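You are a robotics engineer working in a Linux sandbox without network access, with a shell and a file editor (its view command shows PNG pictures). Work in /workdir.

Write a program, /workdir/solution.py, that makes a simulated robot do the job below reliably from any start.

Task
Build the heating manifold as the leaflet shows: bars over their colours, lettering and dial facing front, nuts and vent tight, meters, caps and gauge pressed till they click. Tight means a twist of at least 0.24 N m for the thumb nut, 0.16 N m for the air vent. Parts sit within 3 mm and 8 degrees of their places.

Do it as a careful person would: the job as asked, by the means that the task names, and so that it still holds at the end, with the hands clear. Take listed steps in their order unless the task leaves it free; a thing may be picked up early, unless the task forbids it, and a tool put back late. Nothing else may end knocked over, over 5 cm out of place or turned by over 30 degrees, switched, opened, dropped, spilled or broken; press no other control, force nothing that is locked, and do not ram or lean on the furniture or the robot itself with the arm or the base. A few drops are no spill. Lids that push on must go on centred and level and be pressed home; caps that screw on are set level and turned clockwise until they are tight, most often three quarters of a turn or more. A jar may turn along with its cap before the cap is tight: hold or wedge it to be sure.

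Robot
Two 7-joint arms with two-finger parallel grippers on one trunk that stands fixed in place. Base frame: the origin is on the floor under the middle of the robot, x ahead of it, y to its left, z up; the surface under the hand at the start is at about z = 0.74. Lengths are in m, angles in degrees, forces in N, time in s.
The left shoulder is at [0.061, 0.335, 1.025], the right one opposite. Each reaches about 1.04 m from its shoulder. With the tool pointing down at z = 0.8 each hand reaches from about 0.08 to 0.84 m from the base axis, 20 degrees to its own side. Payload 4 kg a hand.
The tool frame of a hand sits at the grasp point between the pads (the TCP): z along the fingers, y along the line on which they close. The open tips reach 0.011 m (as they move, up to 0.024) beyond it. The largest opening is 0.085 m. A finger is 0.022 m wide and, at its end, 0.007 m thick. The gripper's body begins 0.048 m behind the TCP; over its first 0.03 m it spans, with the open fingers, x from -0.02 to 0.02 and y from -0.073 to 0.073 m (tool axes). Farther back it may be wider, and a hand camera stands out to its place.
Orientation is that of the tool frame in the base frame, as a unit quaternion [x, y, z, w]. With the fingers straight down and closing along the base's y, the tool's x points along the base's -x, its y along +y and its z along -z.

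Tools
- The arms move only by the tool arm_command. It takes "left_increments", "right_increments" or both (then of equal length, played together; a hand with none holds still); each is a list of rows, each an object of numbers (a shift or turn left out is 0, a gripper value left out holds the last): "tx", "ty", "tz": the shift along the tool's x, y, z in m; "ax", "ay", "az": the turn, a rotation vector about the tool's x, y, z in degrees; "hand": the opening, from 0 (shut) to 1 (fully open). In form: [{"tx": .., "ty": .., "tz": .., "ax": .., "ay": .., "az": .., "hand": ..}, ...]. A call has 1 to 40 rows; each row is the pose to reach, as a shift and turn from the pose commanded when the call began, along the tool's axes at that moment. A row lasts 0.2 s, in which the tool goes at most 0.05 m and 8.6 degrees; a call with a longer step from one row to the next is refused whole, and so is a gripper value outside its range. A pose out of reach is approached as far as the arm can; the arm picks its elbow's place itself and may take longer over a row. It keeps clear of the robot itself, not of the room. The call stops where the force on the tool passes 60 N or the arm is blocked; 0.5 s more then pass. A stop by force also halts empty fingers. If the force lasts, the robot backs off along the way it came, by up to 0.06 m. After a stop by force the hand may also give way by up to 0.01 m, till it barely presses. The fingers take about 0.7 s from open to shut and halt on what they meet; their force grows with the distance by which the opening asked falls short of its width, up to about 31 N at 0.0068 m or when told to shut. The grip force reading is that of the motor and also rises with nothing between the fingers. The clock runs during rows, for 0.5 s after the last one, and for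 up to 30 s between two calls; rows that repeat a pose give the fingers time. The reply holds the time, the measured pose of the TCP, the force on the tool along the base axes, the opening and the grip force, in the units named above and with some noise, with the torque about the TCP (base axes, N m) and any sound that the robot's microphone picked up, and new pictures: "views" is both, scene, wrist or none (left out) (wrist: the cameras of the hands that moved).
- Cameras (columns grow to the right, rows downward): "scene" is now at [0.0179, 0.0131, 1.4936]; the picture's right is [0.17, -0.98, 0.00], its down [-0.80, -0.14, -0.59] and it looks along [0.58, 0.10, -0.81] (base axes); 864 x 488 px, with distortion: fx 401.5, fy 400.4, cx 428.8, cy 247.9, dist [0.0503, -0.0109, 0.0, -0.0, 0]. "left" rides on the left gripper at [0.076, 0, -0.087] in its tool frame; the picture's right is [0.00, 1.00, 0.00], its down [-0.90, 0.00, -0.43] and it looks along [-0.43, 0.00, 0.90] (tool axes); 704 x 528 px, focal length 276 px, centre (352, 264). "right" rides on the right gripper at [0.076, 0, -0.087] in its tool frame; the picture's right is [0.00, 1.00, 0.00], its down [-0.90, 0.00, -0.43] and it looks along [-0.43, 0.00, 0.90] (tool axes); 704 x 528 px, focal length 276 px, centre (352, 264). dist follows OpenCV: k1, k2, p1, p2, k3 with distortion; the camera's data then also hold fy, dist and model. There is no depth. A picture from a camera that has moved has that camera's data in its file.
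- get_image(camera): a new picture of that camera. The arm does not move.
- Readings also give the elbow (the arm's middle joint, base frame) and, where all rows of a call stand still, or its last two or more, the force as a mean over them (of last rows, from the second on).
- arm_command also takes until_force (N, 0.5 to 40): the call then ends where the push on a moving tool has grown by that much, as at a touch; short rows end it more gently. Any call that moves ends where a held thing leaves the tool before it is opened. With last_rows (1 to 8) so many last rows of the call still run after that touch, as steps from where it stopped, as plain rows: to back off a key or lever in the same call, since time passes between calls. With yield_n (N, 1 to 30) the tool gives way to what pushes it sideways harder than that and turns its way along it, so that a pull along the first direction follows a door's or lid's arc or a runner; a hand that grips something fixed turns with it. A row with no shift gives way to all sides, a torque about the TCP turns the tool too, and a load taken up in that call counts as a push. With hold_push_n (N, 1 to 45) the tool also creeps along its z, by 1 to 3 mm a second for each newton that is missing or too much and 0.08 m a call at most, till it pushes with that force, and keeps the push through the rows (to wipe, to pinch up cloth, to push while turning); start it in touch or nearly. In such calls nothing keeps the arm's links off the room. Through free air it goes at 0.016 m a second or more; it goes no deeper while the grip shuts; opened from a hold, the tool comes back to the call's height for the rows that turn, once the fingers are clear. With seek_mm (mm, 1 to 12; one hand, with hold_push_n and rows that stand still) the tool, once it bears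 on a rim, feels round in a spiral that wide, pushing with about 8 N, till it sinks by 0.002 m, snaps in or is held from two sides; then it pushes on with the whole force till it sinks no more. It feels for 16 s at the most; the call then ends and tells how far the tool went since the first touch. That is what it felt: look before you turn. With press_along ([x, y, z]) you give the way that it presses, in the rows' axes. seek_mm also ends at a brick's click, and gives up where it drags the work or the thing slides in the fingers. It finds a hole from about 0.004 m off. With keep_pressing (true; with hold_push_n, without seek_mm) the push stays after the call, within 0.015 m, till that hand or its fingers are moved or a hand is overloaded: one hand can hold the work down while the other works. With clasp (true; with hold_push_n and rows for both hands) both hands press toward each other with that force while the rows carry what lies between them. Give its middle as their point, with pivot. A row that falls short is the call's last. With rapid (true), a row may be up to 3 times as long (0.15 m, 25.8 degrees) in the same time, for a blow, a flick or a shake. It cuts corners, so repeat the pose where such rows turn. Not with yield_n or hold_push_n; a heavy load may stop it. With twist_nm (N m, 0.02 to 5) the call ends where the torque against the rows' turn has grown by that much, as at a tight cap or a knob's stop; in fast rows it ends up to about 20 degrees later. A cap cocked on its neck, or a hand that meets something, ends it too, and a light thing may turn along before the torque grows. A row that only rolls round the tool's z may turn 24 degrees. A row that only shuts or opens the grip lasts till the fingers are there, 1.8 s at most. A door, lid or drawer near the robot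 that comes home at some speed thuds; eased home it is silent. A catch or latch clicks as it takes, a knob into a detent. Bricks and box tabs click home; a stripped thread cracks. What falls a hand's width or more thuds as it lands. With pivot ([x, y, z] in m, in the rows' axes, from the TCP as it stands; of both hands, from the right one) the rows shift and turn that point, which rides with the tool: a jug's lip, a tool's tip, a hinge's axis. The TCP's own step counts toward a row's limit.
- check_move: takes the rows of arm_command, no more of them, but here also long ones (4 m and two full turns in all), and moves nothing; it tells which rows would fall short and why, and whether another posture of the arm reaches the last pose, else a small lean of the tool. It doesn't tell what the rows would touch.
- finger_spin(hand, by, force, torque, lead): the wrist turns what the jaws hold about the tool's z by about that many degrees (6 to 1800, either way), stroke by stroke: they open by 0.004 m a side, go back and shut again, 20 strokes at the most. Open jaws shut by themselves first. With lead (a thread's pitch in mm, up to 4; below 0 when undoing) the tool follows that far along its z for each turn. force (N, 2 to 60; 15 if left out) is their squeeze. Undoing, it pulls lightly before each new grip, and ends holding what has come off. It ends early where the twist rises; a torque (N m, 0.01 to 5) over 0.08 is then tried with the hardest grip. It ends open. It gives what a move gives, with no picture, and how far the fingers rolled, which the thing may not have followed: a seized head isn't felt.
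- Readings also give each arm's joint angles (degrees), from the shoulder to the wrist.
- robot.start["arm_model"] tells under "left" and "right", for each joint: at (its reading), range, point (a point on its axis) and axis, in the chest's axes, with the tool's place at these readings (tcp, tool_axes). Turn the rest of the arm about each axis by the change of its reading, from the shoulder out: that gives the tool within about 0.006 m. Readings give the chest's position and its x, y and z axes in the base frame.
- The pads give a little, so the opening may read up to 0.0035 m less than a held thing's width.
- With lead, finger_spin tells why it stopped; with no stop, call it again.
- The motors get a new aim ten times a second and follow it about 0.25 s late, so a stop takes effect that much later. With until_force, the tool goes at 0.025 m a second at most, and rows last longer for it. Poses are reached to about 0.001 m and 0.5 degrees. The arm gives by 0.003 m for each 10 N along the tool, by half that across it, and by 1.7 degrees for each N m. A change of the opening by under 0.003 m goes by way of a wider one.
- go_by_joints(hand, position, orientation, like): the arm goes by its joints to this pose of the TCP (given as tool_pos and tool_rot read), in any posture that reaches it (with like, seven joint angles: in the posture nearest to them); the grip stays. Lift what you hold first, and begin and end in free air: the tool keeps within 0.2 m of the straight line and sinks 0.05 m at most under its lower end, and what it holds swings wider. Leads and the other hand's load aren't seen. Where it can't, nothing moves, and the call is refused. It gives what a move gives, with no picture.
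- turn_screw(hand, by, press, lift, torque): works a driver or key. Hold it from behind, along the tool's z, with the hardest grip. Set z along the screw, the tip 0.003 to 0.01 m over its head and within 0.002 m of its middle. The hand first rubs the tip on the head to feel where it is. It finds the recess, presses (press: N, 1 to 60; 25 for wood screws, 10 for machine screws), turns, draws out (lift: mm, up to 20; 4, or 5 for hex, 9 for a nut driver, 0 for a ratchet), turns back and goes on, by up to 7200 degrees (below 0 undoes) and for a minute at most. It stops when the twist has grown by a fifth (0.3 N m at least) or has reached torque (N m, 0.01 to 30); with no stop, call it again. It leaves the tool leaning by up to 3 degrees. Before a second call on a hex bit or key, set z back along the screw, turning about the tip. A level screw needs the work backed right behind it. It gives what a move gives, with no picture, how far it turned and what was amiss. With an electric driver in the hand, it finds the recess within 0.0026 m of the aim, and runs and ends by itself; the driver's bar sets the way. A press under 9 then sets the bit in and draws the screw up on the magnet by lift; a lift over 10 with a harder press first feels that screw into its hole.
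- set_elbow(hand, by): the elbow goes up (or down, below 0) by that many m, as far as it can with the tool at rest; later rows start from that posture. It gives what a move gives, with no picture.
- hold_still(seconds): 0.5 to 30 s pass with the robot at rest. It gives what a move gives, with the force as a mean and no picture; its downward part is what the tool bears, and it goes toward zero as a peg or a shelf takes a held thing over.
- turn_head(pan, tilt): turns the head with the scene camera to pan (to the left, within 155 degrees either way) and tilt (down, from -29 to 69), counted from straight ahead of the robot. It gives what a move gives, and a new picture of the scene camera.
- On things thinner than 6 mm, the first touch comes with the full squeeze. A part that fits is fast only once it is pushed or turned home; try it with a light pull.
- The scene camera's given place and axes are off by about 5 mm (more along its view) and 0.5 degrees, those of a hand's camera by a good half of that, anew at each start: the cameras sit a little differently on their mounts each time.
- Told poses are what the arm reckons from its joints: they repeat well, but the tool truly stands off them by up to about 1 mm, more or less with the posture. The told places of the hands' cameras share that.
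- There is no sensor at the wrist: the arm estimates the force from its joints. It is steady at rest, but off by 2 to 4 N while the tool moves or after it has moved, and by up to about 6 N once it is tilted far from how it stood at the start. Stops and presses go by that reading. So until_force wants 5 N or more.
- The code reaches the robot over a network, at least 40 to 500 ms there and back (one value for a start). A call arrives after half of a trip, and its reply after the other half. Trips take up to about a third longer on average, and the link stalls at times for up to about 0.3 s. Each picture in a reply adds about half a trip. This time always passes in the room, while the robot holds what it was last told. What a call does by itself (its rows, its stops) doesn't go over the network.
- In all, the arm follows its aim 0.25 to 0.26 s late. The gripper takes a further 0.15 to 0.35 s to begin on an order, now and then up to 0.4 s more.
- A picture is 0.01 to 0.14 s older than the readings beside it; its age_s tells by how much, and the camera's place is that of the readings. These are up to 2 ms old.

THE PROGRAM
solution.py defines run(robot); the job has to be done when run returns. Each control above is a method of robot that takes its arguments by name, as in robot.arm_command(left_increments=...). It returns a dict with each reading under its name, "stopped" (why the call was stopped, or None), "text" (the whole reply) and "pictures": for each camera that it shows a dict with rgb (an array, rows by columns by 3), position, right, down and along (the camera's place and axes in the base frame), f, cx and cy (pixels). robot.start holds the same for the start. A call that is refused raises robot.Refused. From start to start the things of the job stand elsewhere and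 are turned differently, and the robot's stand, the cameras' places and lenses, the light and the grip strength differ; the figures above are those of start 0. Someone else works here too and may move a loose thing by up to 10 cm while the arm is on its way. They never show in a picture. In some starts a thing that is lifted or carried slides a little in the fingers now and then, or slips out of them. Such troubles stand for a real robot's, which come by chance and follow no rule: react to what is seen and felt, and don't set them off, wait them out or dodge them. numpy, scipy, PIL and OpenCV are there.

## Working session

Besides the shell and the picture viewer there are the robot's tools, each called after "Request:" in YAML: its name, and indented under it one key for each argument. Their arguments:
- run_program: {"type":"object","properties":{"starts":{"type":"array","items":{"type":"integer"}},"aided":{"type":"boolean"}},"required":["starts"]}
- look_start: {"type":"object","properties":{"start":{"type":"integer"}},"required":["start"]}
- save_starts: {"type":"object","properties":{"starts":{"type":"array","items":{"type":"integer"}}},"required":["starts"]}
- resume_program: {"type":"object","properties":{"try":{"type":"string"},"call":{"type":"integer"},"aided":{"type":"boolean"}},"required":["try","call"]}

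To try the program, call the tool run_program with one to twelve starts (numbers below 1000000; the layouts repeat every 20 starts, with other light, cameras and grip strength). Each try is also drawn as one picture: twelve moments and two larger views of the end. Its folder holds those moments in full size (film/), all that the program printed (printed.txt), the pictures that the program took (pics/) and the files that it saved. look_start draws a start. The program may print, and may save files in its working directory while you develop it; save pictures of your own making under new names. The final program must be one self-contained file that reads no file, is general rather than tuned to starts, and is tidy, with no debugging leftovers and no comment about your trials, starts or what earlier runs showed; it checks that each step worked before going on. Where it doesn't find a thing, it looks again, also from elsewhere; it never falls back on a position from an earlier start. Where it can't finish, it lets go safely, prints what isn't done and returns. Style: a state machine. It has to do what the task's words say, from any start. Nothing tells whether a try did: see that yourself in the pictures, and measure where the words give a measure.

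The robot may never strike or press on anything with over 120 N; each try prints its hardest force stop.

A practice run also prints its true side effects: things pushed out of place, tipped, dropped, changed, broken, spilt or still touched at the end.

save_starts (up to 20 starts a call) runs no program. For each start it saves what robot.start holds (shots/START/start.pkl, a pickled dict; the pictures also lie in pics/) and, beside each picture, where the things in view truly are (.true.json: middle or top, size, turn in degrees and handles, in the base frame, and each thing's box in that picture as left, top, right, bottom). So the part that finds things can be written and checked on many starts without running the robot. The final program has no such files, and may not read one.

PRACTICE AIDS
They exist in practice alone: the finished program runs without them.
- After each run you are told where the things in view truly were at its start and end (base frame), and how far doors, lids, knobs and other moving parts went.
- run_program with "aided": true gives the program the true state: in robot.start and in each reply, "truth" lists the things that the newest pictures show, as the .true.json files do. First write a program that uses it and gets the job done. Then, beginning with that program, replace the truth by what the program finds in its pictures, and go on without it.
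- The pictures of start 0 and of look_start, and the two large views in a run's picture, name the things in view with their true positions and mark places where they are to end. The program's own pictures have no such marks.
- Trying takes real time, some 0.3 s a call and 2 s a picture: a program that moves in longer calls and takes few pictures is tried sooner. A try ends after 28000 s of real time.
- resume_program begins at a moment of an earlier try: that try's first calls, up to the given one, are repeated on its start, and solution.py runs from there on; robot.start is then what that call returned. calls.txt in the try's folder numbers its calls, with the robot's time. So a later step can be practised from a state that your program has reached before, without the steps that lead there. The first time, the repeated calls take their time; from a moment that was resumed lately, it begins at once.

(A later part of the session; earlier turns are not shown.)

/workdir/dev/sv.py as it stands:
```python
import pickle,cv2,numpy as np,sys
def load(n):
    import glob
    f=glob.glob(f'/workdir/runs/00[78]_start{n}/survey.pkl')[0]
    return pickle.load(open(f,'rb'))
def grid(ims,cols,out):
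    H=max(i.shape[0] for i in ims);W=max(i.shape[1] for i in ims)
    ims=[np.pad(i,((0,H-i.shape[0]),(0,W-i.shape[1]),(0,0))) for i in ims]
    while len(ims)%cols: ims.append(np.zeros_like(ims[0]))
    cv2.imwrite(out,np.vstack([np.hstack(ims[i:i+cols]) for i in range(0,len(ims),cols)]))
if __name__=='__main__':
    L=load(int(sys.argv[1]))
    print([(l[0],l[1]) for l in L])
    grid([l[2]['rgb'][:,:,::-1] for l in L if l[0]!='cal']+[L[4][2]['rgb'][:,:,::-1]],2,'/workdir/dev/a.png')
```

```bash
cd /workdir && cat src/e_* src/f_*
```

```text
# ----------------------------------------------------------------------------
# The arms
# ----------------------------------------------------------------------------

DOWN = pose(pitch=180)   # fingers down; at yaw 0 the hand camera is on the robot's side
MOUNT = pose(76.3, 0, -86.5, pitch=-25.5) @ pose(yaw=90)   # the hand camera in the tool frame, as told
FULL_OPENING = 85.0
FARTHEST, NEAREST = 722.0, 270.0   # of the wrist from the shoulder


def tool_pose(x, y, z, yaw, lean=0.0, roll=0.0):
    """With a lean above 0 the fingers point away from the camera's side."""
    return pose(x, y, z, yaw, -lean, roll) @ DOWN


class Arm:
    def __init__(self, robot, side):
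        self.robot, self.side = robot, side
        self.sign = 1 if side == "left" else -1
        model = robot.start["arm_model"][side]
        chest = frame(np.array(robot.start["chest axes"]).T, 1000 * np.array(robot.start["chest position"]))
        self.shoulder, elbow, wrist, tcp = carry(chest, 1000 * np.array([*model["point"][1::2], model["tcp"]]))
        self.upper, self.fore, self.hand = norm(elbow - self.shoulder), norm(wrist - elbow), norm(tcp - wrist)
        self.mount, self.bench_tint, self.bench_z = MOUNT, None, BENCH_Z
        self.parked = False
        self.read(robot.start)

    def read(self, reply):
        self.reply = reply
        rotation = Rotation.from_quat(reply[self.side + "_tool_rot"])
        self.tool = frame(rotation.as_matrix(), 1000 * np.array(reply[self.side + "_tool_pos"]))
        self.width = 1000 * reply[self.side + "_gripper_width"]
        self.joints = reply[self.side + "_joint angles"]
        return reply

    def call(self, control, **arguments):
        try:
            return self.read(getattr(self.robot, control)(**arguments))
        except self.robot.Refused as refusal:
            raise Setback(f"{control} was refused: {refusal}")

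    def view(self):
        """The hand camera's picture of the last reply."""
        picture = self.reply["pictures"][self.side]
        tool = frame((camera_place(picture) @ inv(MOUNT))[:3, :3], self.tool[:3, 3])
        view = View(picture, tool @ self.mount, [(gripper_shape(round(self.width), False), tool)], self.bench_tint)
        self.bench_tint = view.bench_tint
        return view

    # -- reach

    def wrist(self, tool):
        return tool[:3, 3] - self.hand * tool[:3, 2] - self.shoulder

    def winding(self, tool):
        """The hand's yaw from the arm's plane, 0 to 360; the last joint's stop lies at 0."""
        return (yaw_of(tool) - heading(self.wrist(tool))) % 360

    def within_reach(self, tool, about=None):
        """The pose tilted about a point (the TCP) just enough to be reached, and that tilt."""
        about = tool[:3, 3] if about is None else about
        outward = pose(*about, heading(about - self.shoulder))
        for tilt in np.arange(0, 50, 0.25):
            tilted = outward @ pose(pitch=-tilt) @ inv(outward) @ tool
            if norm(self.wrist(tilted)) <= FARTHEST:
                break
        return tilted, tilt

    # -- motion

    def follow(self, poses, opening=None, **options):
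        """Go through the poses, one row each."""
        while poses:
            rows = []
            for tool in poses[:40]:
                step = inv(self.tool) @ tool
                turn = Rotation.from_matrix(step[:3, :3]).as_rotvec(degrees=True)
                if norm(turn) > 160:
                    break
                rows.append(dict(zip(("tx", "ty", "tz", "ax", "ay", "az"), map(float, [*step[:3, 3] / 1000, *turn]))))
                if opening is not None:
                    rows[-1]["hand"] = float(opening / FULL_OPENING)
            poses = poses[len(rows):]
            extras = {key: value for key, value in options.items() if key != "views" or not poses}
            self.parked = False
            if self.call("arm_command", **{self.side + "_increments": rows}, **extras)["stopped"]:
                break
        return self.reply

    def course(self, stops, speed):
        """Poses from here through the stops (x, y, z, yaw, lean, roll), easing in and out of each leg."""
        here = self.coordinates(self.tool, 180 - self.sign * self.joints[6])
        poses = []
        for stop in stops:
            change = stop - here
            rows = max(norm(change[:3]) / speed, norm(change[3:]) / 7.0)
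            if rows > 0.02 or not poses and stop is stops[-1]:
                paces = np.ones(int(np.ceil(rows + 0.8)))
                paces[[0, -1]] = 0.6
                poses += [tool_pose(*(here + share * change)) for share in np.cumsum(paces) / paces.sum()]
            here = stop
        return poses

    def coordinates(self, tool, winding=None):
        """x, y, z, yaw, lean and roll of a pose, with the yaw counted so as not to cross the joint's stop."""
        yaw, pitch, roll = Rotation.from_matrix((tool @ DOWN)[:3, :3]).as_euler("ZYX", degrees=True)
        near = heading(self.wrist(tool)) + (self.winding(tool) if winding is None else winding)
        return np.array([*tool[:3, 3], near + wrap(yaw - near), -pitch, roll])

    def travel(self, target, height, depth=1000.0, speed=42.0, **options):
        """Up to `height`, across and down to the target; it turns and crosses no deeper in than x = `depth`."""
        here, there = self.coordinates(self.tool, 180 - self.sign * self.joints[6]), self.coordinates(target)
        start, end = (np.r_[stop[:2], max(height, stop[2]), stop[3:]] for stop in (here, there))
        stops = [start] + [np.r_[min(depth, stop[0]), stop[1:]] for stop in (start, end)] + [end, there]
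        poses = [self.within_reach(tool)[0] for tool in self.course(stops, speed)]
        self.expect_free(self.follow(self.thinned(poses), **options))
        if norm((self.tool - poses[-1])[:3, 3]) > 5 or tilt_of(inv(self.tool) @ poses[-1]) > 3:
            raise Setback(f"the {self.side} arm fell short of its goal")

    def thinned(self, poses):
        """The same way with a further row wherever a step is too long for one."""
        result = [self.tool]
        for tool in poses:
            last = result[-1]
            turn = Rotation.from_matrix(last[:3, :3].T @ tool[:3, :3]).as_rotvec()
            count = int(max(np.degrees(norm(turn)) / 8.0, norm(tool[:3, 3] - last[:3, 3]) / 46.0)) + 1
            result += [frame(last[:3, :3] @ Rotation.from_rotvec(turn * k / count).as_matrix(),
                             last[:3, 3] + (tool[:3, 3] - last[:3, 3]) * k / count) for k in range(1, count + 1)]
        return result[1:]

    def line(self, target, speed=20.0, **options):
        """Straight to the target."""
        here = self.coordinates(self.tool, 180 - self.sign * self.joints[6])
        there = self.coordinates(target)
        there[3] = here[3] + wrap(there[3] - here[3])
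        return self.follow(self.course([there], speed), **options)

    @staticmethod
    def expect_free(reply):
        if reply["stopped"]:
            raise Setback(reply["stopped"])
        return reply

    def grip(self, opening, **options):
        return self.follow([self.tool], opening, **options)

    def raise_elbow(self):
        """Bring the elbow back above the line from shoulder to wrist, away from walls."""
        if abs(self.joints[2]) < 20:
            return
        wrist = self.wrist(self.tool)
        reach = norm(wrist)
        bend = np.degrees(np.arccos((reach ** 2 - self.upper ** 2 - self.fore ** 2) / (2 * self.upper * self.fore)))
        lift = np.degrees(np.arccos(wrist[2] / reach)
                          - np.arccos((reach ** 2 + self.upper ** 2 - self.fore ** 2) / (2 * reach * self.upper)))
        like = [-self.sign * heading(wrist), lift, 0, bend, 0, 180 - lift - bend,
                self.sign * (180 - self.winding(self.tool))]
        self.call("go_by_joints", hand=self.side, position=(self.tool[:3, 3] / 1000).tolist(),
                  orientation=Rotation.from_matrix(self.tool[:3, :3]).as_quat().tolist(), like=list(map(float, like)))

    def park(self, middle=0.0):
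        """Wait high at the arm's own side, with open fingers."""
        if not self.parked:
            self.travel(tool_pose(350, middle + self.sign * 400, BENCH_Z + 330, 180), BENCH_Z + 250, 700,
                        opening=FULL_OPENING)
            self.parked = True


# ----------------------------------------------------------------------------
# The leaflet's steps, and choosing an arm and a grip for each
# ----------------------------------------------------------------------------

@dataclass(eq=False)
class Job:
    name: str
    kind: Kind
    base: "Job"             # whose part carries this one; None for the bracket
    seat: np.ndarray        # in the frame of that part
    entry: float            # it may first touch this far above its seat
    clicks: bool = False
    twist: float = 0.0      # N m to which it is screwed tight
    thing: Thing = None     # the part, once it is in place


def leaflet_jobs():
    red = Job("red bar", RED_BAR, None, pose(0, -ROW_Y, CRADLE_Z), 22)
    blue = Job("blue bar", BLUE_BAR, None, pose(0, ROW_Y, CRADLE_Z), 22)
    studs, ports = list(enumerate((-STUD_X, STUD_X), 1)), list(enumerate(PORT_X[:3], 1))
    return [red, blue,
            *(Job(f"strap {n}", STRAP, None, pose(x, 0, 66, 90), 27) for n, x in studs),
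            *(Job(f"thumb nut {n}", NUT, None, pose(x, 0, 81.7), 17, twist=0.34) for n, x in studs),
            *(Job(f"insert {n}", INSERT, blue, pose(x, 0, 31, 30), 13) for n, x in ports),
            *(Job(f"cap {n}", CAP, blue, pose(x, 0, 32), 30, clicks=True) for n, x in ports),
            Job("air vent", VENT, blue, pose(PORT_X[3], 0, 32), 13, twist=0.24),
            *(Job(f"meter {n}", METER, red, pose(x, 0, 32, 30), 13, clicks=True) for n, x in ports),
            *(Job(f"collar {n}", COLLAR, red, pose(x, 0, 32), 60) for n, x in ports),
            Job("gauge", GAUGE, red, pose(PORT_X[3], 0, 32), 13, clicks=True)]


@dataclass(eq=False)
class Plan:
    cost: float
    arm: Arm
    grip: np.ndarray        # the tool in the part's frame
    turn: float = 0.0       # of the part about its own axis at its goal


SLACK = 14.0                # the fingers open this much wider than the part


def grip_pose(kind, yaw, lean):
    """The tool's pose in the part's frame; it leans about the line on which the fingers close."""
    inset, slant = 4.0, np.radians(abs(lean))
    pinch = kind.tip + 11 * np.sin(slant) + inset * np.cos(slant)
    return tool_pose(0, 0, pinch, yaw, lean) @ pose(z=inset - gripper_tip(kind.width))


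def squeezed(held, grip):
    """The pose in the tool's frame that a part takes as the fingers centre and square it."""
    pinch = np.array([0, 0, carry(grip, [0, 0, 19])[2]])
    turn = Rotation.align_vectors([[0, 1, 0]], [held[:3, :3] @ grip[:3, 1]])[0].as_matrix() @ held[:3, :3]
    return frame(turn, carry(held, pinch) * [1, 0, 1] - turn @ pinch)


def posture_cost(arm, tool, rise, most_tilt):
    """How awkward a pose is for an arm that must also reach `rise` higher; infinite if it cannot."""
    winding, across = arm.winding(tool), max(0.0, -arm.sign * tool[1, 3])
    if not 35 <= winding <= 325 or across > 270 or norm(arm.wrist(tool)) < NEAREST:
        return np.inf
    tilt = arm.within_reach(raised(tool, rise))[1] / most_tilt
    return np.inf if tilt > 1 else 20 * tilt + 80 * tilt ** 2 + ((winding - 180) / 60) ** 2 + (across / 100) ** 2


def crowding_cost(bench, kind, tool, *without):
    gaps = bench.gaps(gripper_shape(round(kind.width + SLACK)), tool, *without)
    return np.inf if gaps.min() < 1 else 0.5 * (np.maximum(9 - gaps, 0) ** 2).sum()


def plan_move(bench, arms, thing, goal, entry, leans=(0, 10, 20, 30)):
    """The best arm and grip to take a thing and set it down at the goal, or None."""
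    kind = thing.kind

    @lru_cache(maxsize=None)
    def crowding(at_goal, yaw, lean):
        return crowding_cost(bench, kind, (goal if at_goal else thing.place) @ grip_pose(kind, yaw, lean), thing)

    @lru_cache(maxsize=None)
    def cost(arm, at_goal, yaw, lean):
        place, rise, most_tilt = (goal, entry, 3.5) if at_goal else (thing.place, 15, 8)
        posture = posture_cost(arm, place @ grip_pose(kind, yaw, lean), rise, most_tilt)
        return posture + crowding(at_goal, yaw, lean) if posture < best.cost else np.inf

    best = Plan(np.inf, None, None)
    for slant in leans:
        for lean, arm, yaw in itertools.product({slant, -slant}, arms, kind.grips):
            first = 0.06 * slant ** 2
            if first < best.cost and (first := first + cost(arm, False, yaw, lean)) < best.cost:
                for turn in range(0, 360, int(kind.repeat) or 15):
                    total = first + cost(arm, True, (yaw + turn) % 360, lean)
                    if total < best.cost:
                        best = Plan(total, arm, grip_pose(kind, yaw, lean), turn)
    return best if best.arm else None
```

```bash
cd /workdir && cat src/g_* dev/mk.py dev/tail.py dev/lg.sh dev/lib.py
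```

```text
# ----------------------------------------------------------------------------
# The state machine. Each state is a method that returns the next one.
# ----------------------------------------------------------------------------

class Builder:
    def __init__(self, robot):
        self.robot = robot
        self.arms = [Arm(robot, side) for side in ("left", "right")]
        self.jobs = leaflet_jobs()
        self.bench = self.job = self.arm = self.thing = self.plan = self.held = None

    def run(self, state):
        while state:
            try:
                state = state()
            except Setback as setback:
                print(f"setback: {setback}")
                state = None

    # -- helpers

    def use(self, arm):
        for other in self.arms:
            if other is not arm:
                other.park(self.bench.leaflet.place[1, 3])
        self.arm = arm

    def travel(self, target, **options):
        """Move the working arm over everything on the bench."""
        hanging, reach = gripper_tip(self.arm.width), 0.0
        if self.held is not None:
            hanging = carry(self.held, self.thing.kind.shape.corners)[:, 2].max()
            reach = self.thing.kind.shape.radius
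        depth = self.bench.leaflet.place[0, 3] - 20 - 0.7 * reach
        self.arm.travel(target, self.bench.ceiling() + hanging + 25, depth, **options)

    def picture(self, target, **options):
        self.travel(target, views="wrist", **options)
        return self.arm.view()

    def lookouts(self, arm):
        foot = self.bench.leaflet.place
        return [foot @ tool_pose(x, arm.sign * 320, 300, 180, lean) for x, lean in ((-400, 0), (-150, -8))]

    def seat_of(self, job):
        return (job.base.thing if job.base else self.bench.bracket).place @ job.seat

    # -- getting to know the bench

    def survey(self):
        for arm in self.arms:
            arm.park()
            arm.raise_elbow()
        for pan, tilt in ((0, 52), (15, 45), (-15, 58)):
            picture = self.robot.turn_head(pan=pan, tilt=tilt)["pictures"]["scene"]
            view = View(picture, camera_place(picture), [(gripper_shape(85), arm.tool) for arm in self.arms])
            sights = [(view, view.clear())]
            leaflets = candidates(sights, LEAFLET, [pose()], grid(5), 0.7)
            brackets = candidates(sights, BRACKET, turns(BRACKET, 5), grid(8), 0.65)
            if leaflets and brackets:
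                self.bench = Bench(leaflets[0], brackets[0])
                return self.calibrate
        raise Setback("the bracket or the leaflet is not in sight")

    def calibrate(self):
        """Look round with each hand, and learn from the bracket just where its camera sits."""
        bench, overviews, all_views = self.bench, [], []
        for arm in self.arms[::-1]:
            self.use(arm)
            views = [self.picture(tool) for tool in self.lookouts(arm)]
            middle = bench.bracket.place[:3, 3]
            for winding, lean in ((180, -20), (110, 20), (50, 0), (260, 15)):
                tool = tool_pose(*middle, heading(middle - arm.shoulder) + winding, lean) @ pose(20 * (lean < 0), 0, -185)
                views.append(self.picture(tool))
            nearby = candidates([(view, view.clear()) for view in views[2:]], BRACKET,
                                [bench.bracket.place @ pose(yaw=yaw) for yaw in np.arange(-6, 6.1, 1.5)],
                                dots(range(-42, 43, 3), range(-42, 43, 3), [0]), 0.6)
            if not nearby:
                raise Setback("the bracket is not where it was seen")
            terms = [(view, lambda x, view=view: inv(view.place @ pose(*x[:6])) @ nearby[0] @ pose(*x[6:]))
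                     for view in views]
            x, quality = align(BRACKET.shape, terms, (3, 3, 4, 0.15, 0.15, 0.15, 10, 10, 3, 2),
                               (16, 12, 12, 8, 8, 6, 4, 3, 2, 1.5, 1.5))
            if quality < 0.5:
                raise Setback(f"the {arm.side} camera could not be set true")
            arm.mount = arm.mount @ pose(*x[:6])
            bench.bracket.place = nearby[0] @ pose(*x[6:])
            arm.bench_z, bench.bracket.place[2, 3] = bench.bracket.place[2, 3], BENCH_Z
            for view in views:
                view.place = view.place @ pose(*x[:6])
            overviews.append(views[1])
            all_views = views[2:] + all_views + views[:2]
        leaflets = candidates([(view, view.clear()) for view in overviews], LEAFLET, [bench.leaflet.place],
                              dots(range(-44, 45, 2), range(-44, 45, 2), [0]), 0.6)
        if leaflets:
            bench.leaflet.place = fit(overviews, LEAFLET.shape, leaflets[0], (5, 5))[0]
        if not bench.find_stock(overviews):
            raise Setback("the bars or the rack are not in sight")
        for view in all_views:
            bench.notice(view)
        return self.choose

    # -- one part after the other

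    def choose(self):
        self.job = next((job for job in self.jobs if not job.thing), None)
        if not self.job:
            return self.finish
        job, bench = self.job, self.bench
        things = [thing for thing in bench.stock + bench.loose if thing.kind is job.kind]
        if not things:
            raise Setback(f"no {job.kind.name} is known")
        self.thing = min(things, key=lambda thing: apart(thing.place, self.seat_of(job)))
        self.plan = plan_move(bench, self.arms, self.thing, self.seat_of(job), job.entry)
        if not self.plan:
            raise Setback("no plan")
        return self.approach

    def approach(self):
        self.use(self.plan.arm)
        arm, bench, kind = self.arm, self.bench, self.thing.kind
        expected = self.thing.place
        top = kind.shape.corners[:, 2].max()
        view = self.picture(raised(expected @ self.plan.grip, top - kind.tip + 25), opening=FULL_OPENING)
        if self.thing in bench.loose:
            fresh = [thing for thing in bench.notice(view) if thing.kind is kind and apart(thing.place, expected) < 20]
            if not fresh:
                raise Setback("not there")
            self.thing = fresh[0]
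            turn = wrap(yaw_of(expected) - yaw_of(self.thing.place))
            self.thing.place = self.thing.place @ pose(yaw=kind.repeat * round(turn / kind.repeat) if kind.repeat else turn)
        place, quality = fit([view], kind.shape, raised(self.thing.place, arm.bench_z - BENCH_Z),
                             (3, 3, 0, 3 * bool(kind.repeat)), (8, 6, 4, 3, 2, 1.5, 1.5), bench.shapes(self.thing))
        self.quality = quality
        if quality < 0.35:
            raise Setback("not there")
        self.thing.place = place
        return self.grasp

    def grasp(self):
        arm, thing, kind = self.arm, self.thing, self.thing.kind
        tool = thing.place @ self.plan.grip
        tool = arm.within_reach(raised(tool, 15), carry(raised(tool, 15), [0, 0, 15]))[0]
        tool = raised(tool, -15)
        top = kind.shape.corners[:, 2].max()
        arm.expect_free(arm.line(arm.within_reach(raised(tool, top - kind.tip + 4))[0], opening=kind.width + SLACK))
        arm.expect_free(arm.line(tool, 6, until_force=12))
        arm.grip(0, views="wrist")
        if abs(arm.width - kind.width) > 4:
            raise Setback(f"the grip is {arm.width:.1f} wide")
        self.held = squeezed(inv(arm.tool) @ thing.place, self.plan.grip)
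        self.bench.remove(thing)
        arm.expect_free(arm.line(raised(arm.tool, 22), 8))
        return self.carry

    def carry(self):
        arm, job, bench, kind = self.arm, self.job, self.bench, self.thing.kind
        goal = self.seat_of(job) @ pose(yaw=self.plan.turn)
        view = self.picture(raised(goal @ inv(self.held), job.entry + 22))
        base = job.base.thing if job.base else bench.bracket
        load = (kind.shape, arm.tool @ self.held)
        place, quality = fit([view], base.kind.shape, base.place, (2, 2, 1, 0.5), (8, 6, 4, 3, 2, 1.5, 1.5),
                             bench.shapes(base) + [load])
        self.quality = quality
        if quality < 0.35:
            raise Setback("the manifold is not where it was")
        change = place @ inv(base.place)
        for thing in bench.manifold:
            thing.place = change @ thing.place
        return self.seat

    def seat(self):
        arm, job = self.arm, self.job
        tool = self.seat_of(job) @ pose(yaw=self.plan.turn) @ inv(self.held)
        arm.expect_free(arm.line(raised(tool, job.entry + 3), 10))
        arm.line(raised(tool, -2), 5, until_force=8)
        self.goal = tool
        return self.fasten

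    def fasten(self):
        arm, job = self.arm, self.job
        if arm.tool[2, 3] - self.goal[2, 3] > 2.5 or job.clicks:
            arm.follow([arm.tool] * 5, hold_push_n=25 if job.clicks else 12, seek_mm=4,
                       press_along=(-arm.tool[2, :3]).tolist())
        if job.twist:
            for _ in range(4):
                if arm.call("finger_spin", hand=arm.side, by=1800, force=20, torque=job.twist, lead=1.25)["stopped"]:
                    break
        return self.release

    def release(self):
        arm, job, kind = self.arm, self.job, self.thing.kind
        arm.grip(kind.width + SLACK)
        self.held = None
        job.thing = self.thing
        job.thing.place = self.seat_of(job) @ pose(yaw=self.plan.turn)
        top = kind.shape.corners[:, 2].max()
        arm.expect_free(arm.line(arm.within_reach(raised(arm.tool, max(top, job.entry) - kind.tip + 8))[0], 10))
        arm.line(arm.within_reach(raised(arm.tool, 20))[0], opening=FULL_OPENING, views="wrist")
        self.bench.manifold.append(job.thing)
        return self.choose

    def finish(self):
        for arm in self.arms:
            arm.park(self.bench.leaflet.place[1, 3])


def run(robot):
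    builder = Builder(robot)
    builder.run(builder.survey)
"""mk.py [final] [ck=path] [state=name] [hook=file]"""
import sys,glob
src=''.join(open(f).read() for f in sorted(glob.glob('/workdir/src/[a-z]_*.py')))
if 'final' not in sys.argv:
    cfg=dict(a.split('=',1) for a in sys.argv[1:])
    if 'ck' in cfg: cfg['ck']=sorted(glob.glob('/workdir/runs/'+cfg['ck']+'*'))[0]; print(cfg['ck'])
    hook=open('/workdir/dev/'+cfg['hook']).read() if 'hook' in cfg else ''
    src+=open('/workdir/dev/tail.py').read().replace('__CFG__',repr(cfg)).replace('__HOOK__',hook)
open('/workdir/solution.py','w').write(src); compile(src,'s','exec')


# ---- development harness
import pickle, os, time, io, traceback
CFG = dict(__CFG__)
class Proxy:
    def __init__(s, robot, n): s._r, s.n, s.start, s.Refused, s.last = robot, n, robot.start, robot.Refused, None
    def __getattr__(s, name):
        f = getattr(s._r, name)
        def g(**k):
            s.n += 1
            try: r = f(**k)
            except s._r.Refused as e:
                LOG(f'   #{s.n} {name} REFUSED {e}'); raise
            s.last = r
            side = k.get('hand') or ('left' if 'left_increments' in k else 'right')
            opt = {a: (np.round(b, 2).tolist() if isinstance(b, (list, float)) else b) for a, b in k.items() if 'increments' not in a and a not in ('hand', 'position', 'orientation', 'like')}
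            rows = k.get(side + '_increments')
            extra = [l for l in r['text'].split('\n') if l.split(':')[0] not in r and l.strip() and not l.startswith(('time_s', 'stopped'))]
            other = {a: b for a, b in r.items() if not a.startswith(('left', 'right', 'chest', 'head', 'time_s', 'text', 'pictures', 'truth', 'stopped'))}
            if r.get('truth'): TRUTH(r['truth'])
            if side + '_tool_pos' in r:
                LOG(f"   #{s.n} t{r['time_s']:.0f} {name[:6]} {side[0]} n{len(rows or [])} {opt} -> {np.round(1000*np.array(r[side+'_tool_pos']),1).tolist()} w{1000*r[side+'_gripper_width']:.1f} F{r[side+'_ft_force']} j3,7 {r[side+'_joint angles'][2]:.0f},{r[side+'_joint angles'][6]:.0f} {(r['stopped'] or '').split('; the commanded')[0].replace('the force on the tool changed by as much as was asked','TOUCH').replace('stopped in row','@')} {other or ''} {extra or ''}")
            return r
        return g
_SEEN = []
def TRUTH(t):
    things = t['things'] if isinstance(t, dict) and 'things' in t else t
    if isinstance(things, dict): things = [x for v in things.values() for x in (v['things'] if isinstance(v, dict) else v)]
    for x in things:
        if 'centre' not in x: continue
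        key = (x['name'], np.r_[1000 * np.array(x['centre']), x['yaw'], x['tilt']])
        if not any(n == key[0] and abs(v - key[1])[:3].max() < 1.5 and abs(v[4] - key[1][4]) < 2 for n, v in _SEEN):
            _SEEN.append(key); LOG('        T', key[0], np.round(key[1]).astype(int).tolist())
_LOGF = []
def LOG(*a):
    if not _LOGF: _LOGF.append(open('log.txt', 'w'))
    _print(*a, file=_LOGF[0], flush=True)
_print = print
def print(*a):
    _print(*a); LOG('>>', *a)
def xyz(T): return np.round(np.r_[T[:3, 3], wrap(yaw_of(T)), tilt_of(T)], 1).tolist()
KINDS = {k: v for k, v in list(globals().items()) if isinstance(v, Kind)}
class Pk(pickle.Pickler):
    def persistent_id(s, o):
        if isinstance(o, Proxy): return 'robot'
        if isinstance(o, Kind): return next(k for k, v in KINDS.items() if v is o)
        if isinstance(o, dict) and 'pictures' in o: return 'reply'
    def reducer_override(s, o):
        if isinstance(o, type) and globals().get(o.__name__) is o and o.__name__ in ('Builder', 'Arm', 'Bench', 'Thing', 'Job', 'Plan', 'View', 'Shape', 'Prism'):
            return eval, (f"__import__('builtins')._G['{o.__name__}']",)
        return NotImplemented
def unpk(path, robot):
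    import builtins; builtins._G = globals()
    class U(pickle.Unpickler):
        def persistent_load(s, i): return robot if i == 'robot' else None if i == 'reply' else KINDS[i]
    return U(open(path, 'rb')).load()
def wrap_state(name):
    f = getattr(Builder, name)
    def g(self, *a):
        os.makedirs('ck', exist_ok=True)
        with open(f'ck/{self.robot.n:04d}_{name}.pk', 'wb') as o: Pk(o).dump(self)
        t = time.process_time(); LOG(f'[{self.robot.n}] {name} {self.job.name if self.job else ""}')
        r = f(self, *a)
        if name == 'choose' and self.job and self.plan: LOG('     plan', self.job.name, self.plan.arm.side, round(self.plan.cost, 1), 'thing', xyz(self.thing.place), 'lean', round(self.plan.arm.coordinates(self.plan.grip)[4]), 'cpu', round(time.process_time() - t, 1))
        if name == 'calibrate':
            for t in self.bench.manifold + self.bench.holders + self.bench.stock + self.bench.loose + [self.bench.leaflet]: LOG('     ', t.kind.name, xyz(t.place))
        return r
    g.__name__ = name
    setattr(Builder, name, g)
for _n in STATES if 'STATES' in globals() else [n for n, f in vars(Builder).items() if callable(f) and f.__code__.co_argcount == 1 and not n.startswith('_') and n not in CFG.get('nostate', ())]: wrap_state(_n)
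_fit = fit
def fit(views, shape, place, *a, **k):
    r = _fit(views, shape, place, *a, **k)
    import sys as _s
    fr = _s._getframe(1)
    if 'self' in fr.f_locals and isinstance(fr.f_locals['self'], Builder): LOG('     fit', fr.f_code.co_name, 'd', xyz(inv(place) @ r[0]), 'at', xyz(r[0])[:3], 'q%.2f' % r[1])
    return r
__HOOK__
def run(robot):
    try:
        if CFG.get('ck'):
            n = int(os.path.basename(CFG['ck'])[:4]); p = Proxy(robot, n); b = unpk(CFG['ck'], p)
            state = getattr(b, CFG.get('state') or os.path.basename(CFG['ck'])[5:-3])
            fresh = leaflet_jobs()
            for j, k in zip(b.jobs, fresh):
                for a, v in vars(k).items():
                    if a not in ('base', 'thing') and (a not in vars(j) or a in CFG.get('refresh', ('seat', 'entry', 'clicks', 'twist'))): setattr(j, a, v)
            for arm in b.arms:
                arm.reply = robot.start
        else:
            p = Proxy(robot, 0); b = Builder(p); state = b.survey
        b.run(state)
    except StopIteration: pass
    except Exception:
        print(traceback.format_exc())
#!/bin/bash
# lg.sh run n  : last n lines, compact
tail -n ${2:-8} /workdir/runs/$1/log.txt | sed -e 's/arm_co //' -e "s/'until_force'/uf/" -e "s/{'views': 'wrist'}/pic/" -e 's/ {} / /' -e 's/(\(left\|right\) hand)//' | cut -c1-${3:-170}
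import glob,pickle,sys,time
exec(''.join(open(f).read() for f in sorted(glob.glob('/workdir/src/[a-e]_*.py'))))
sys.path.insert(0,'/workdir/dev')
from sv import load,grid as sheet
np.set_printoptions(suppress=True,precision=2,linewidth=170)
def mkview(l,mount=None,tint=None,block=()):
    tag,side,p,tool,w,truth=l
    if side=='scene': v=View(p,camera_place(p),block)
    else:
        t=frame((camera_place(p)@inv(MOUNT))[:3,:3],tool[:3,3])
        v=View(p,t@(MOUNT if mount is None else mount),[(gripper_shape(round(w),False),t)],tint); v.tool=t
    v.rgb=np.ascontiguousarray(p['rgb']); v.tag=tag; v.side=side
    return v
def xyz(T): return np.r_[T[:3,3],wrap(yaw_of(T))]
def draw(view,items,scale=2,crop=None,blockers=()):
    im=cv2.resize(view.rgb[:,:,::-1],None,fx=scale,fy=scale,interpolation=cv2.INTER_CUBIC).copy(); U=[]
    for shape,place in items:
        if not shape.drawn: continue
        _,uv,_=view.outline(shape,inv(view.place)@place,blockers); U.append(uv)
        for u in (uv+0.5)*scale-0.5: cv2.circle(im,tuple(np.round(u*16).astype(int)),10,(0,255,0),-1,cv2.LINE_AA,4)
    if crop is not None and sum(map(len,U)):
        U=np.vstack(U); lo=np.maximum((U.min(0)-crop)*scale,0).astype(int); hi=((U.max(0)+crop)*scale).astype(int); im=im[lo[1]:hi[1],lo[0]:hi[0]]
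    return im
import json
def records(): return pickle.load(open('/workdir/dev/ds.pk','rb'))
def rview(r):
    p=json.load(open(r['file'][:-3]+'json')); p['rgb']=cv2.imread(r['file'])[:,:,::-1].copy()
    t=frame((camera_place(p)@inv(MOUNT))[:3,:3],r['pos'])
    v=View(p,t@r['mount'],[(gripper_shape(round(r['width']),False),t)],r['tint']); v.tool=t; v.rgb=p['rgb']; return v
def rbench(r):
    T=lambda g:[Thing(globals()[n],p.copy()) for n,p in r[g]]
    b=Bench(r['leaflet'],r['manifold'][0][1]); b.manifold=T('manifold'); b.bracket=b.manifold[0]; b.holders,b.stock,b.loose=T('holders'),T('stock'),T('loose'); return b
```

```bash
cd /workdir && cat dev/t11.py dev/t12.py dev/t10.py; sed -n 1,40p dev/ds.py; ls runs | tail -15; grep -h "finger_\|finger" runs/012_start3/log.txt runs/011*/log.txt | head -8 | cut -c1-330
```

```text
exec(open('/workdir/dev/lib.py').read())
import collections
R=[r for r in records() if r['state'] in('carry','grasp') and r['width']>5 and r['held'] is not None]
def inhand(v,kind,held,reaches=(10,8,6,4,3,2,1.5,1.5)):
    pinch=pose(z=15); cam=inv(v.place)@v.tool
    f=lambda x: pinch@pose(x[0],x[1],x[2],0,x[3])@inv(pinch)@held
    x,q=align(kind.shape,[(v,lambda x:cam@f(x))],(2,0.4,2,2.5),reaches)
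    return x,q,f(x)
S=collections.defaultdict(list); last=None
for r in R:
    v=rview(r); kind=globals()[r['thing'][0]]
    held=r['held']
    x,q,h=inhand(v,kind,held)
    if r['state']=='grasp': last=x; S[kind.name,'g'].append((*x,q))
    else:
        S[kind.name,'c'].append((*x,q)); S[kind.name,'d'].append((*(x-last),q))
        if abs(x[[0,2]]).max()>1.5 or abs(x[3])>3: print(r['run'],r['call'],kind.name,x,'g',last,'q%.2f'%q)
for k in sorted(S):
    a=np.array(S[k]); print(k,len(a),'med',np.median(a,0),'mad',1.48*np.median(abs(a-np.median(a,0)),0),'minq %.2f'%a[:,4].min())
exec(open('/workdir/dev/lib.py').read())
import collections
R=[r for r in records() if r['state']=='release']
S=collections.defaultdict(list)
def check(v,b,kind,seat):
    starts=[seat@pose(yaw=y) for y in ((0,20,40) if kind.repeat==60 else (0,))]
    pl,q=best_fit([v],kind.shape,starts,(2,2,3,8*bool(kind.repeat)),(6,4,3,2,1.5,1.5),b.shapes())
    c,pts=kind.paint[0]
    sh=colour_share([(v,v.clear())],c,carry(pl,pts))
    return np.r_[xyz(inv(seat)@pl)[:3],q,sh]
for r in R:
    v=rview(r); b=rbench(r); t=b.manifold.pop(); kind=t.kind
    a=check(v,b,kind,t.place); S[kind.name,'there'].append(a)
    if abs(a[:3]).max()>2 or a[3]<0.5: print(r['run'],r['call'],r['job'],a)
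    if kind in (INSERT,CAP,METER,COLLAR) and not r['job'].endswith('3'):
        d=b.bracket.place[:3,0]*50; S[kind.name,'absent'].append(check(v,b,kind,pose(*d)@t.place))
    if kind in (STRAP,NUT) and r['job'].endswith('1'):
        d=b.bracket.place[:3,0]*250; S[kind.name,'absent'].append(check(v,b,kind,pose(*d)@t.place))
    if kind is STRAP: S[NUT.name,'absent2'].append(check(v,b,NUT,raised(t.place,23)))
for k in sorted(S):
    a=np.array(S[k]); print(k,len(a),'med',np.median(a,0),'q %.2f-%.2f'%(a[:,3].min(),a[:,3].max()),'sh %.2f-%.2f'%(a[:,4].min(),a[:,4].max()))
exec(open('/workdir/dev/lib.py').read())
R=[r for r in records() if (r['run'],r['call']) in [('012_start3',107),('012_start7',98),('012_start8',97),('012_start9',114),('012_start10',55)]]
for r in R:
    v=rview(r); b=rbench(r); pl=r['thing'][1]; kind=globals()[r['thing'][0]]; known=b.shapes(*b.loose); clear=v.clear(known)
    spots=b.floor(3); spots=spots[norm(spots-pl[:3,3],axis=1)<60]
    print(r['run'],len(spots))
    for place in candidates([(v,clear)],kind,turns(kind,4 if kind is STRAP else 60),spots,0.55)[:3]:
        starts = [place @ pose(yaw=yaw) for yaw in ((0, 20, 40) if kind is INSERT else (0,))]
        p2,q=best_fit([v],kind.shape,starts,(3,3,0,10),(5,4,3,2,1.5),known)
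        print('  ',xyz(inv(pl)@place),'%.2f'%stands_out(v,clear,kind,place),xyz(inv(pl)@p2),'q%.2f so%.2f'%(q,stands_out(v,clear,kind,p2)))
    print('  ',[(t.kind.name,xyz(t.place)[:2]) for t in b.notice(v)])
"""build dev/ds.pk: records of pictures from runs with old-format checkpoints (src_v1)"""
import glob,pickle,sys,re,json,os
exec(''.join(open(f).read() for f in sorted(glob.glob('/workdir/src_v1/[a-z]_*.py'))))
import builtins; builtins._G=globals()
KINDS={k:v for k,v in list(globals().items()) if isinstance(v,Kind)}
name=lambda k: next(n for n,v in KINDS.items() if v is k)
class U(pickle.Unpickler):
    def persistent_load(s,i): return None if i in('robot','reply') else KINDS[i]
out=[]
for d in sorted(glob.glob('/workdir/runs/012_start*')):
    pics=[f for f in sorted(glob.glob(d+'/pics/*.png')) if 'scene' not in f and not os.path.basename(f).startswith('000')]
    cks={os.path.basename(f)[:-3]:f for f in glob.glob(d+'/ck/*.pk')}
    state=None;k=0;truth=[];n0=0
    for l in open(d+'/log.txt'):
        m=re.match(r'\[(\d+)\] (\w+) (.*)',l)
        if m: state,n0=m[2],int(m[1]); continue
        m=re.match(r'\s+T (.*) (\[.*\])',l)
        if m: truth.append((m[1],eval(m[2]))); continue
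        m=re.search(r"#(\d+) t\d+ arm_co (\w).*'views'.*-> (\[.*?\]) w([\d.]+)",l)
        if m:
            f=pics[k];k+=1; assert os.path.basename(f).split('_')[1][0]==m[2],(f,l)
            key=f'{n0:04d}_{state}'
            nxt=sorted(c for c in cks if int(c[:4])>=int(m[1]))
            b=U(open(cks[key],'rb')).load(); a=U(open(cks[nxt[0]],'rb')).load() if nxt else b
            arm=a.arms[m[2]=='r']; bb=(a if state=='calibrate' else b).bench
            T=lambda g:[(name(t.kind),t.place) for t in g]
            out.append(dict(run=d.split('/')[-1],call=int(m[1]),state=state,file=f,pos=eval(m[3]),width=float(m[4]),mount=arm.mount,tint=arm.bench_tint,bench_z=arm.bench_z,
              job=b.job and b.job.name,thing=b.thing and (name(b.thing.kind),b.thing.place),after=a.thing and a.thing.place,held=a.held if a.held is not None else b.held,leaflet=bb.leaflet.place,
              manifold=T((a.bench if state in('carry','release') else bb).manifold),holders=T(bb.holders),stock=T(bb.stock),loose=T(bb.loose),truth=list(truth)))
pickle.dump(out,open('/workdir/dev/ds.pk','wb')); print(len(out))
008_start5
008_start7
009_start0
010_start0
011_start0
012_start10
012_start11
012_start12
012_start3
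012_start4
012_start5
012_start6
012_start7
012_start8
012_start9
   #74 t274 finger l n0 {'by': 1800, 'force': 20, 'torque': 0.34, 'lead': 1.25} -> [528.9, 164.2, 853.5] w46.7 F[1.2, 1.1, 1.7] j3,7 -56,169  {'fingers rolled': 870.0, 'strokes': 6} 
   #75 t336 finger l n0 {'by': 1800, 'force': 20, 'torque': 0.34, 'lead': 1.25} -> [529.1, 164.4, 851.5] w46.1 F[-0.1, 1.4, 0.0] j3,7 -55,169  {'fingers rolled': 720.0, 'strokes': 5} 
   #76 t403 finger l n0 {'by': 1800, 'force': 20, 'torque': 0.34, 'lead': 1.25} -> [529.4, 163.8, 850.8] w47.3 F[0.1, 1.2, 1.5] j3,7 -12,25 the twist at the wrist rose to the torque asked for {'fingers rolled': 579.0, 'strokes': 6} 
   #89 t498 finger l n0 {'by': 1800, 'force': 20, 'torque': 0.34, 'lead': 1.25} -> [288.1, 100.0, 852.1] w47.3 F[0.0, 0.7, 0.8] j3,7 -78,171  {'fingers rolled': 920.0, 'strokes': 6} 
   #90 t558 finger l n0 {'by': 1800, 'force': 20, 'torque': 0.34, 'lead': 1.25} -> [288.0, 99.7, 849.4] w47.3 F[1.0, 0.5, 1.5] j3,7 -78,169  {'fingers rolled': 720.0, 'strokes': 5} 
   #91 t624 finger l n0 {'by': 1800, 'force': 20, 'torque': 0.34, 'lead': 1.25} -> [287.6, 99.8, 847.9] w46.7 F[-0.7, 1.4, 0.4] j3,7 -33,33 the twist at the wrist rose to the torque asked for {'fingers rolled': 541.0, 'strokes': 6} 
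left_finger_force: 0.0
right_finger_force: 0.0
```

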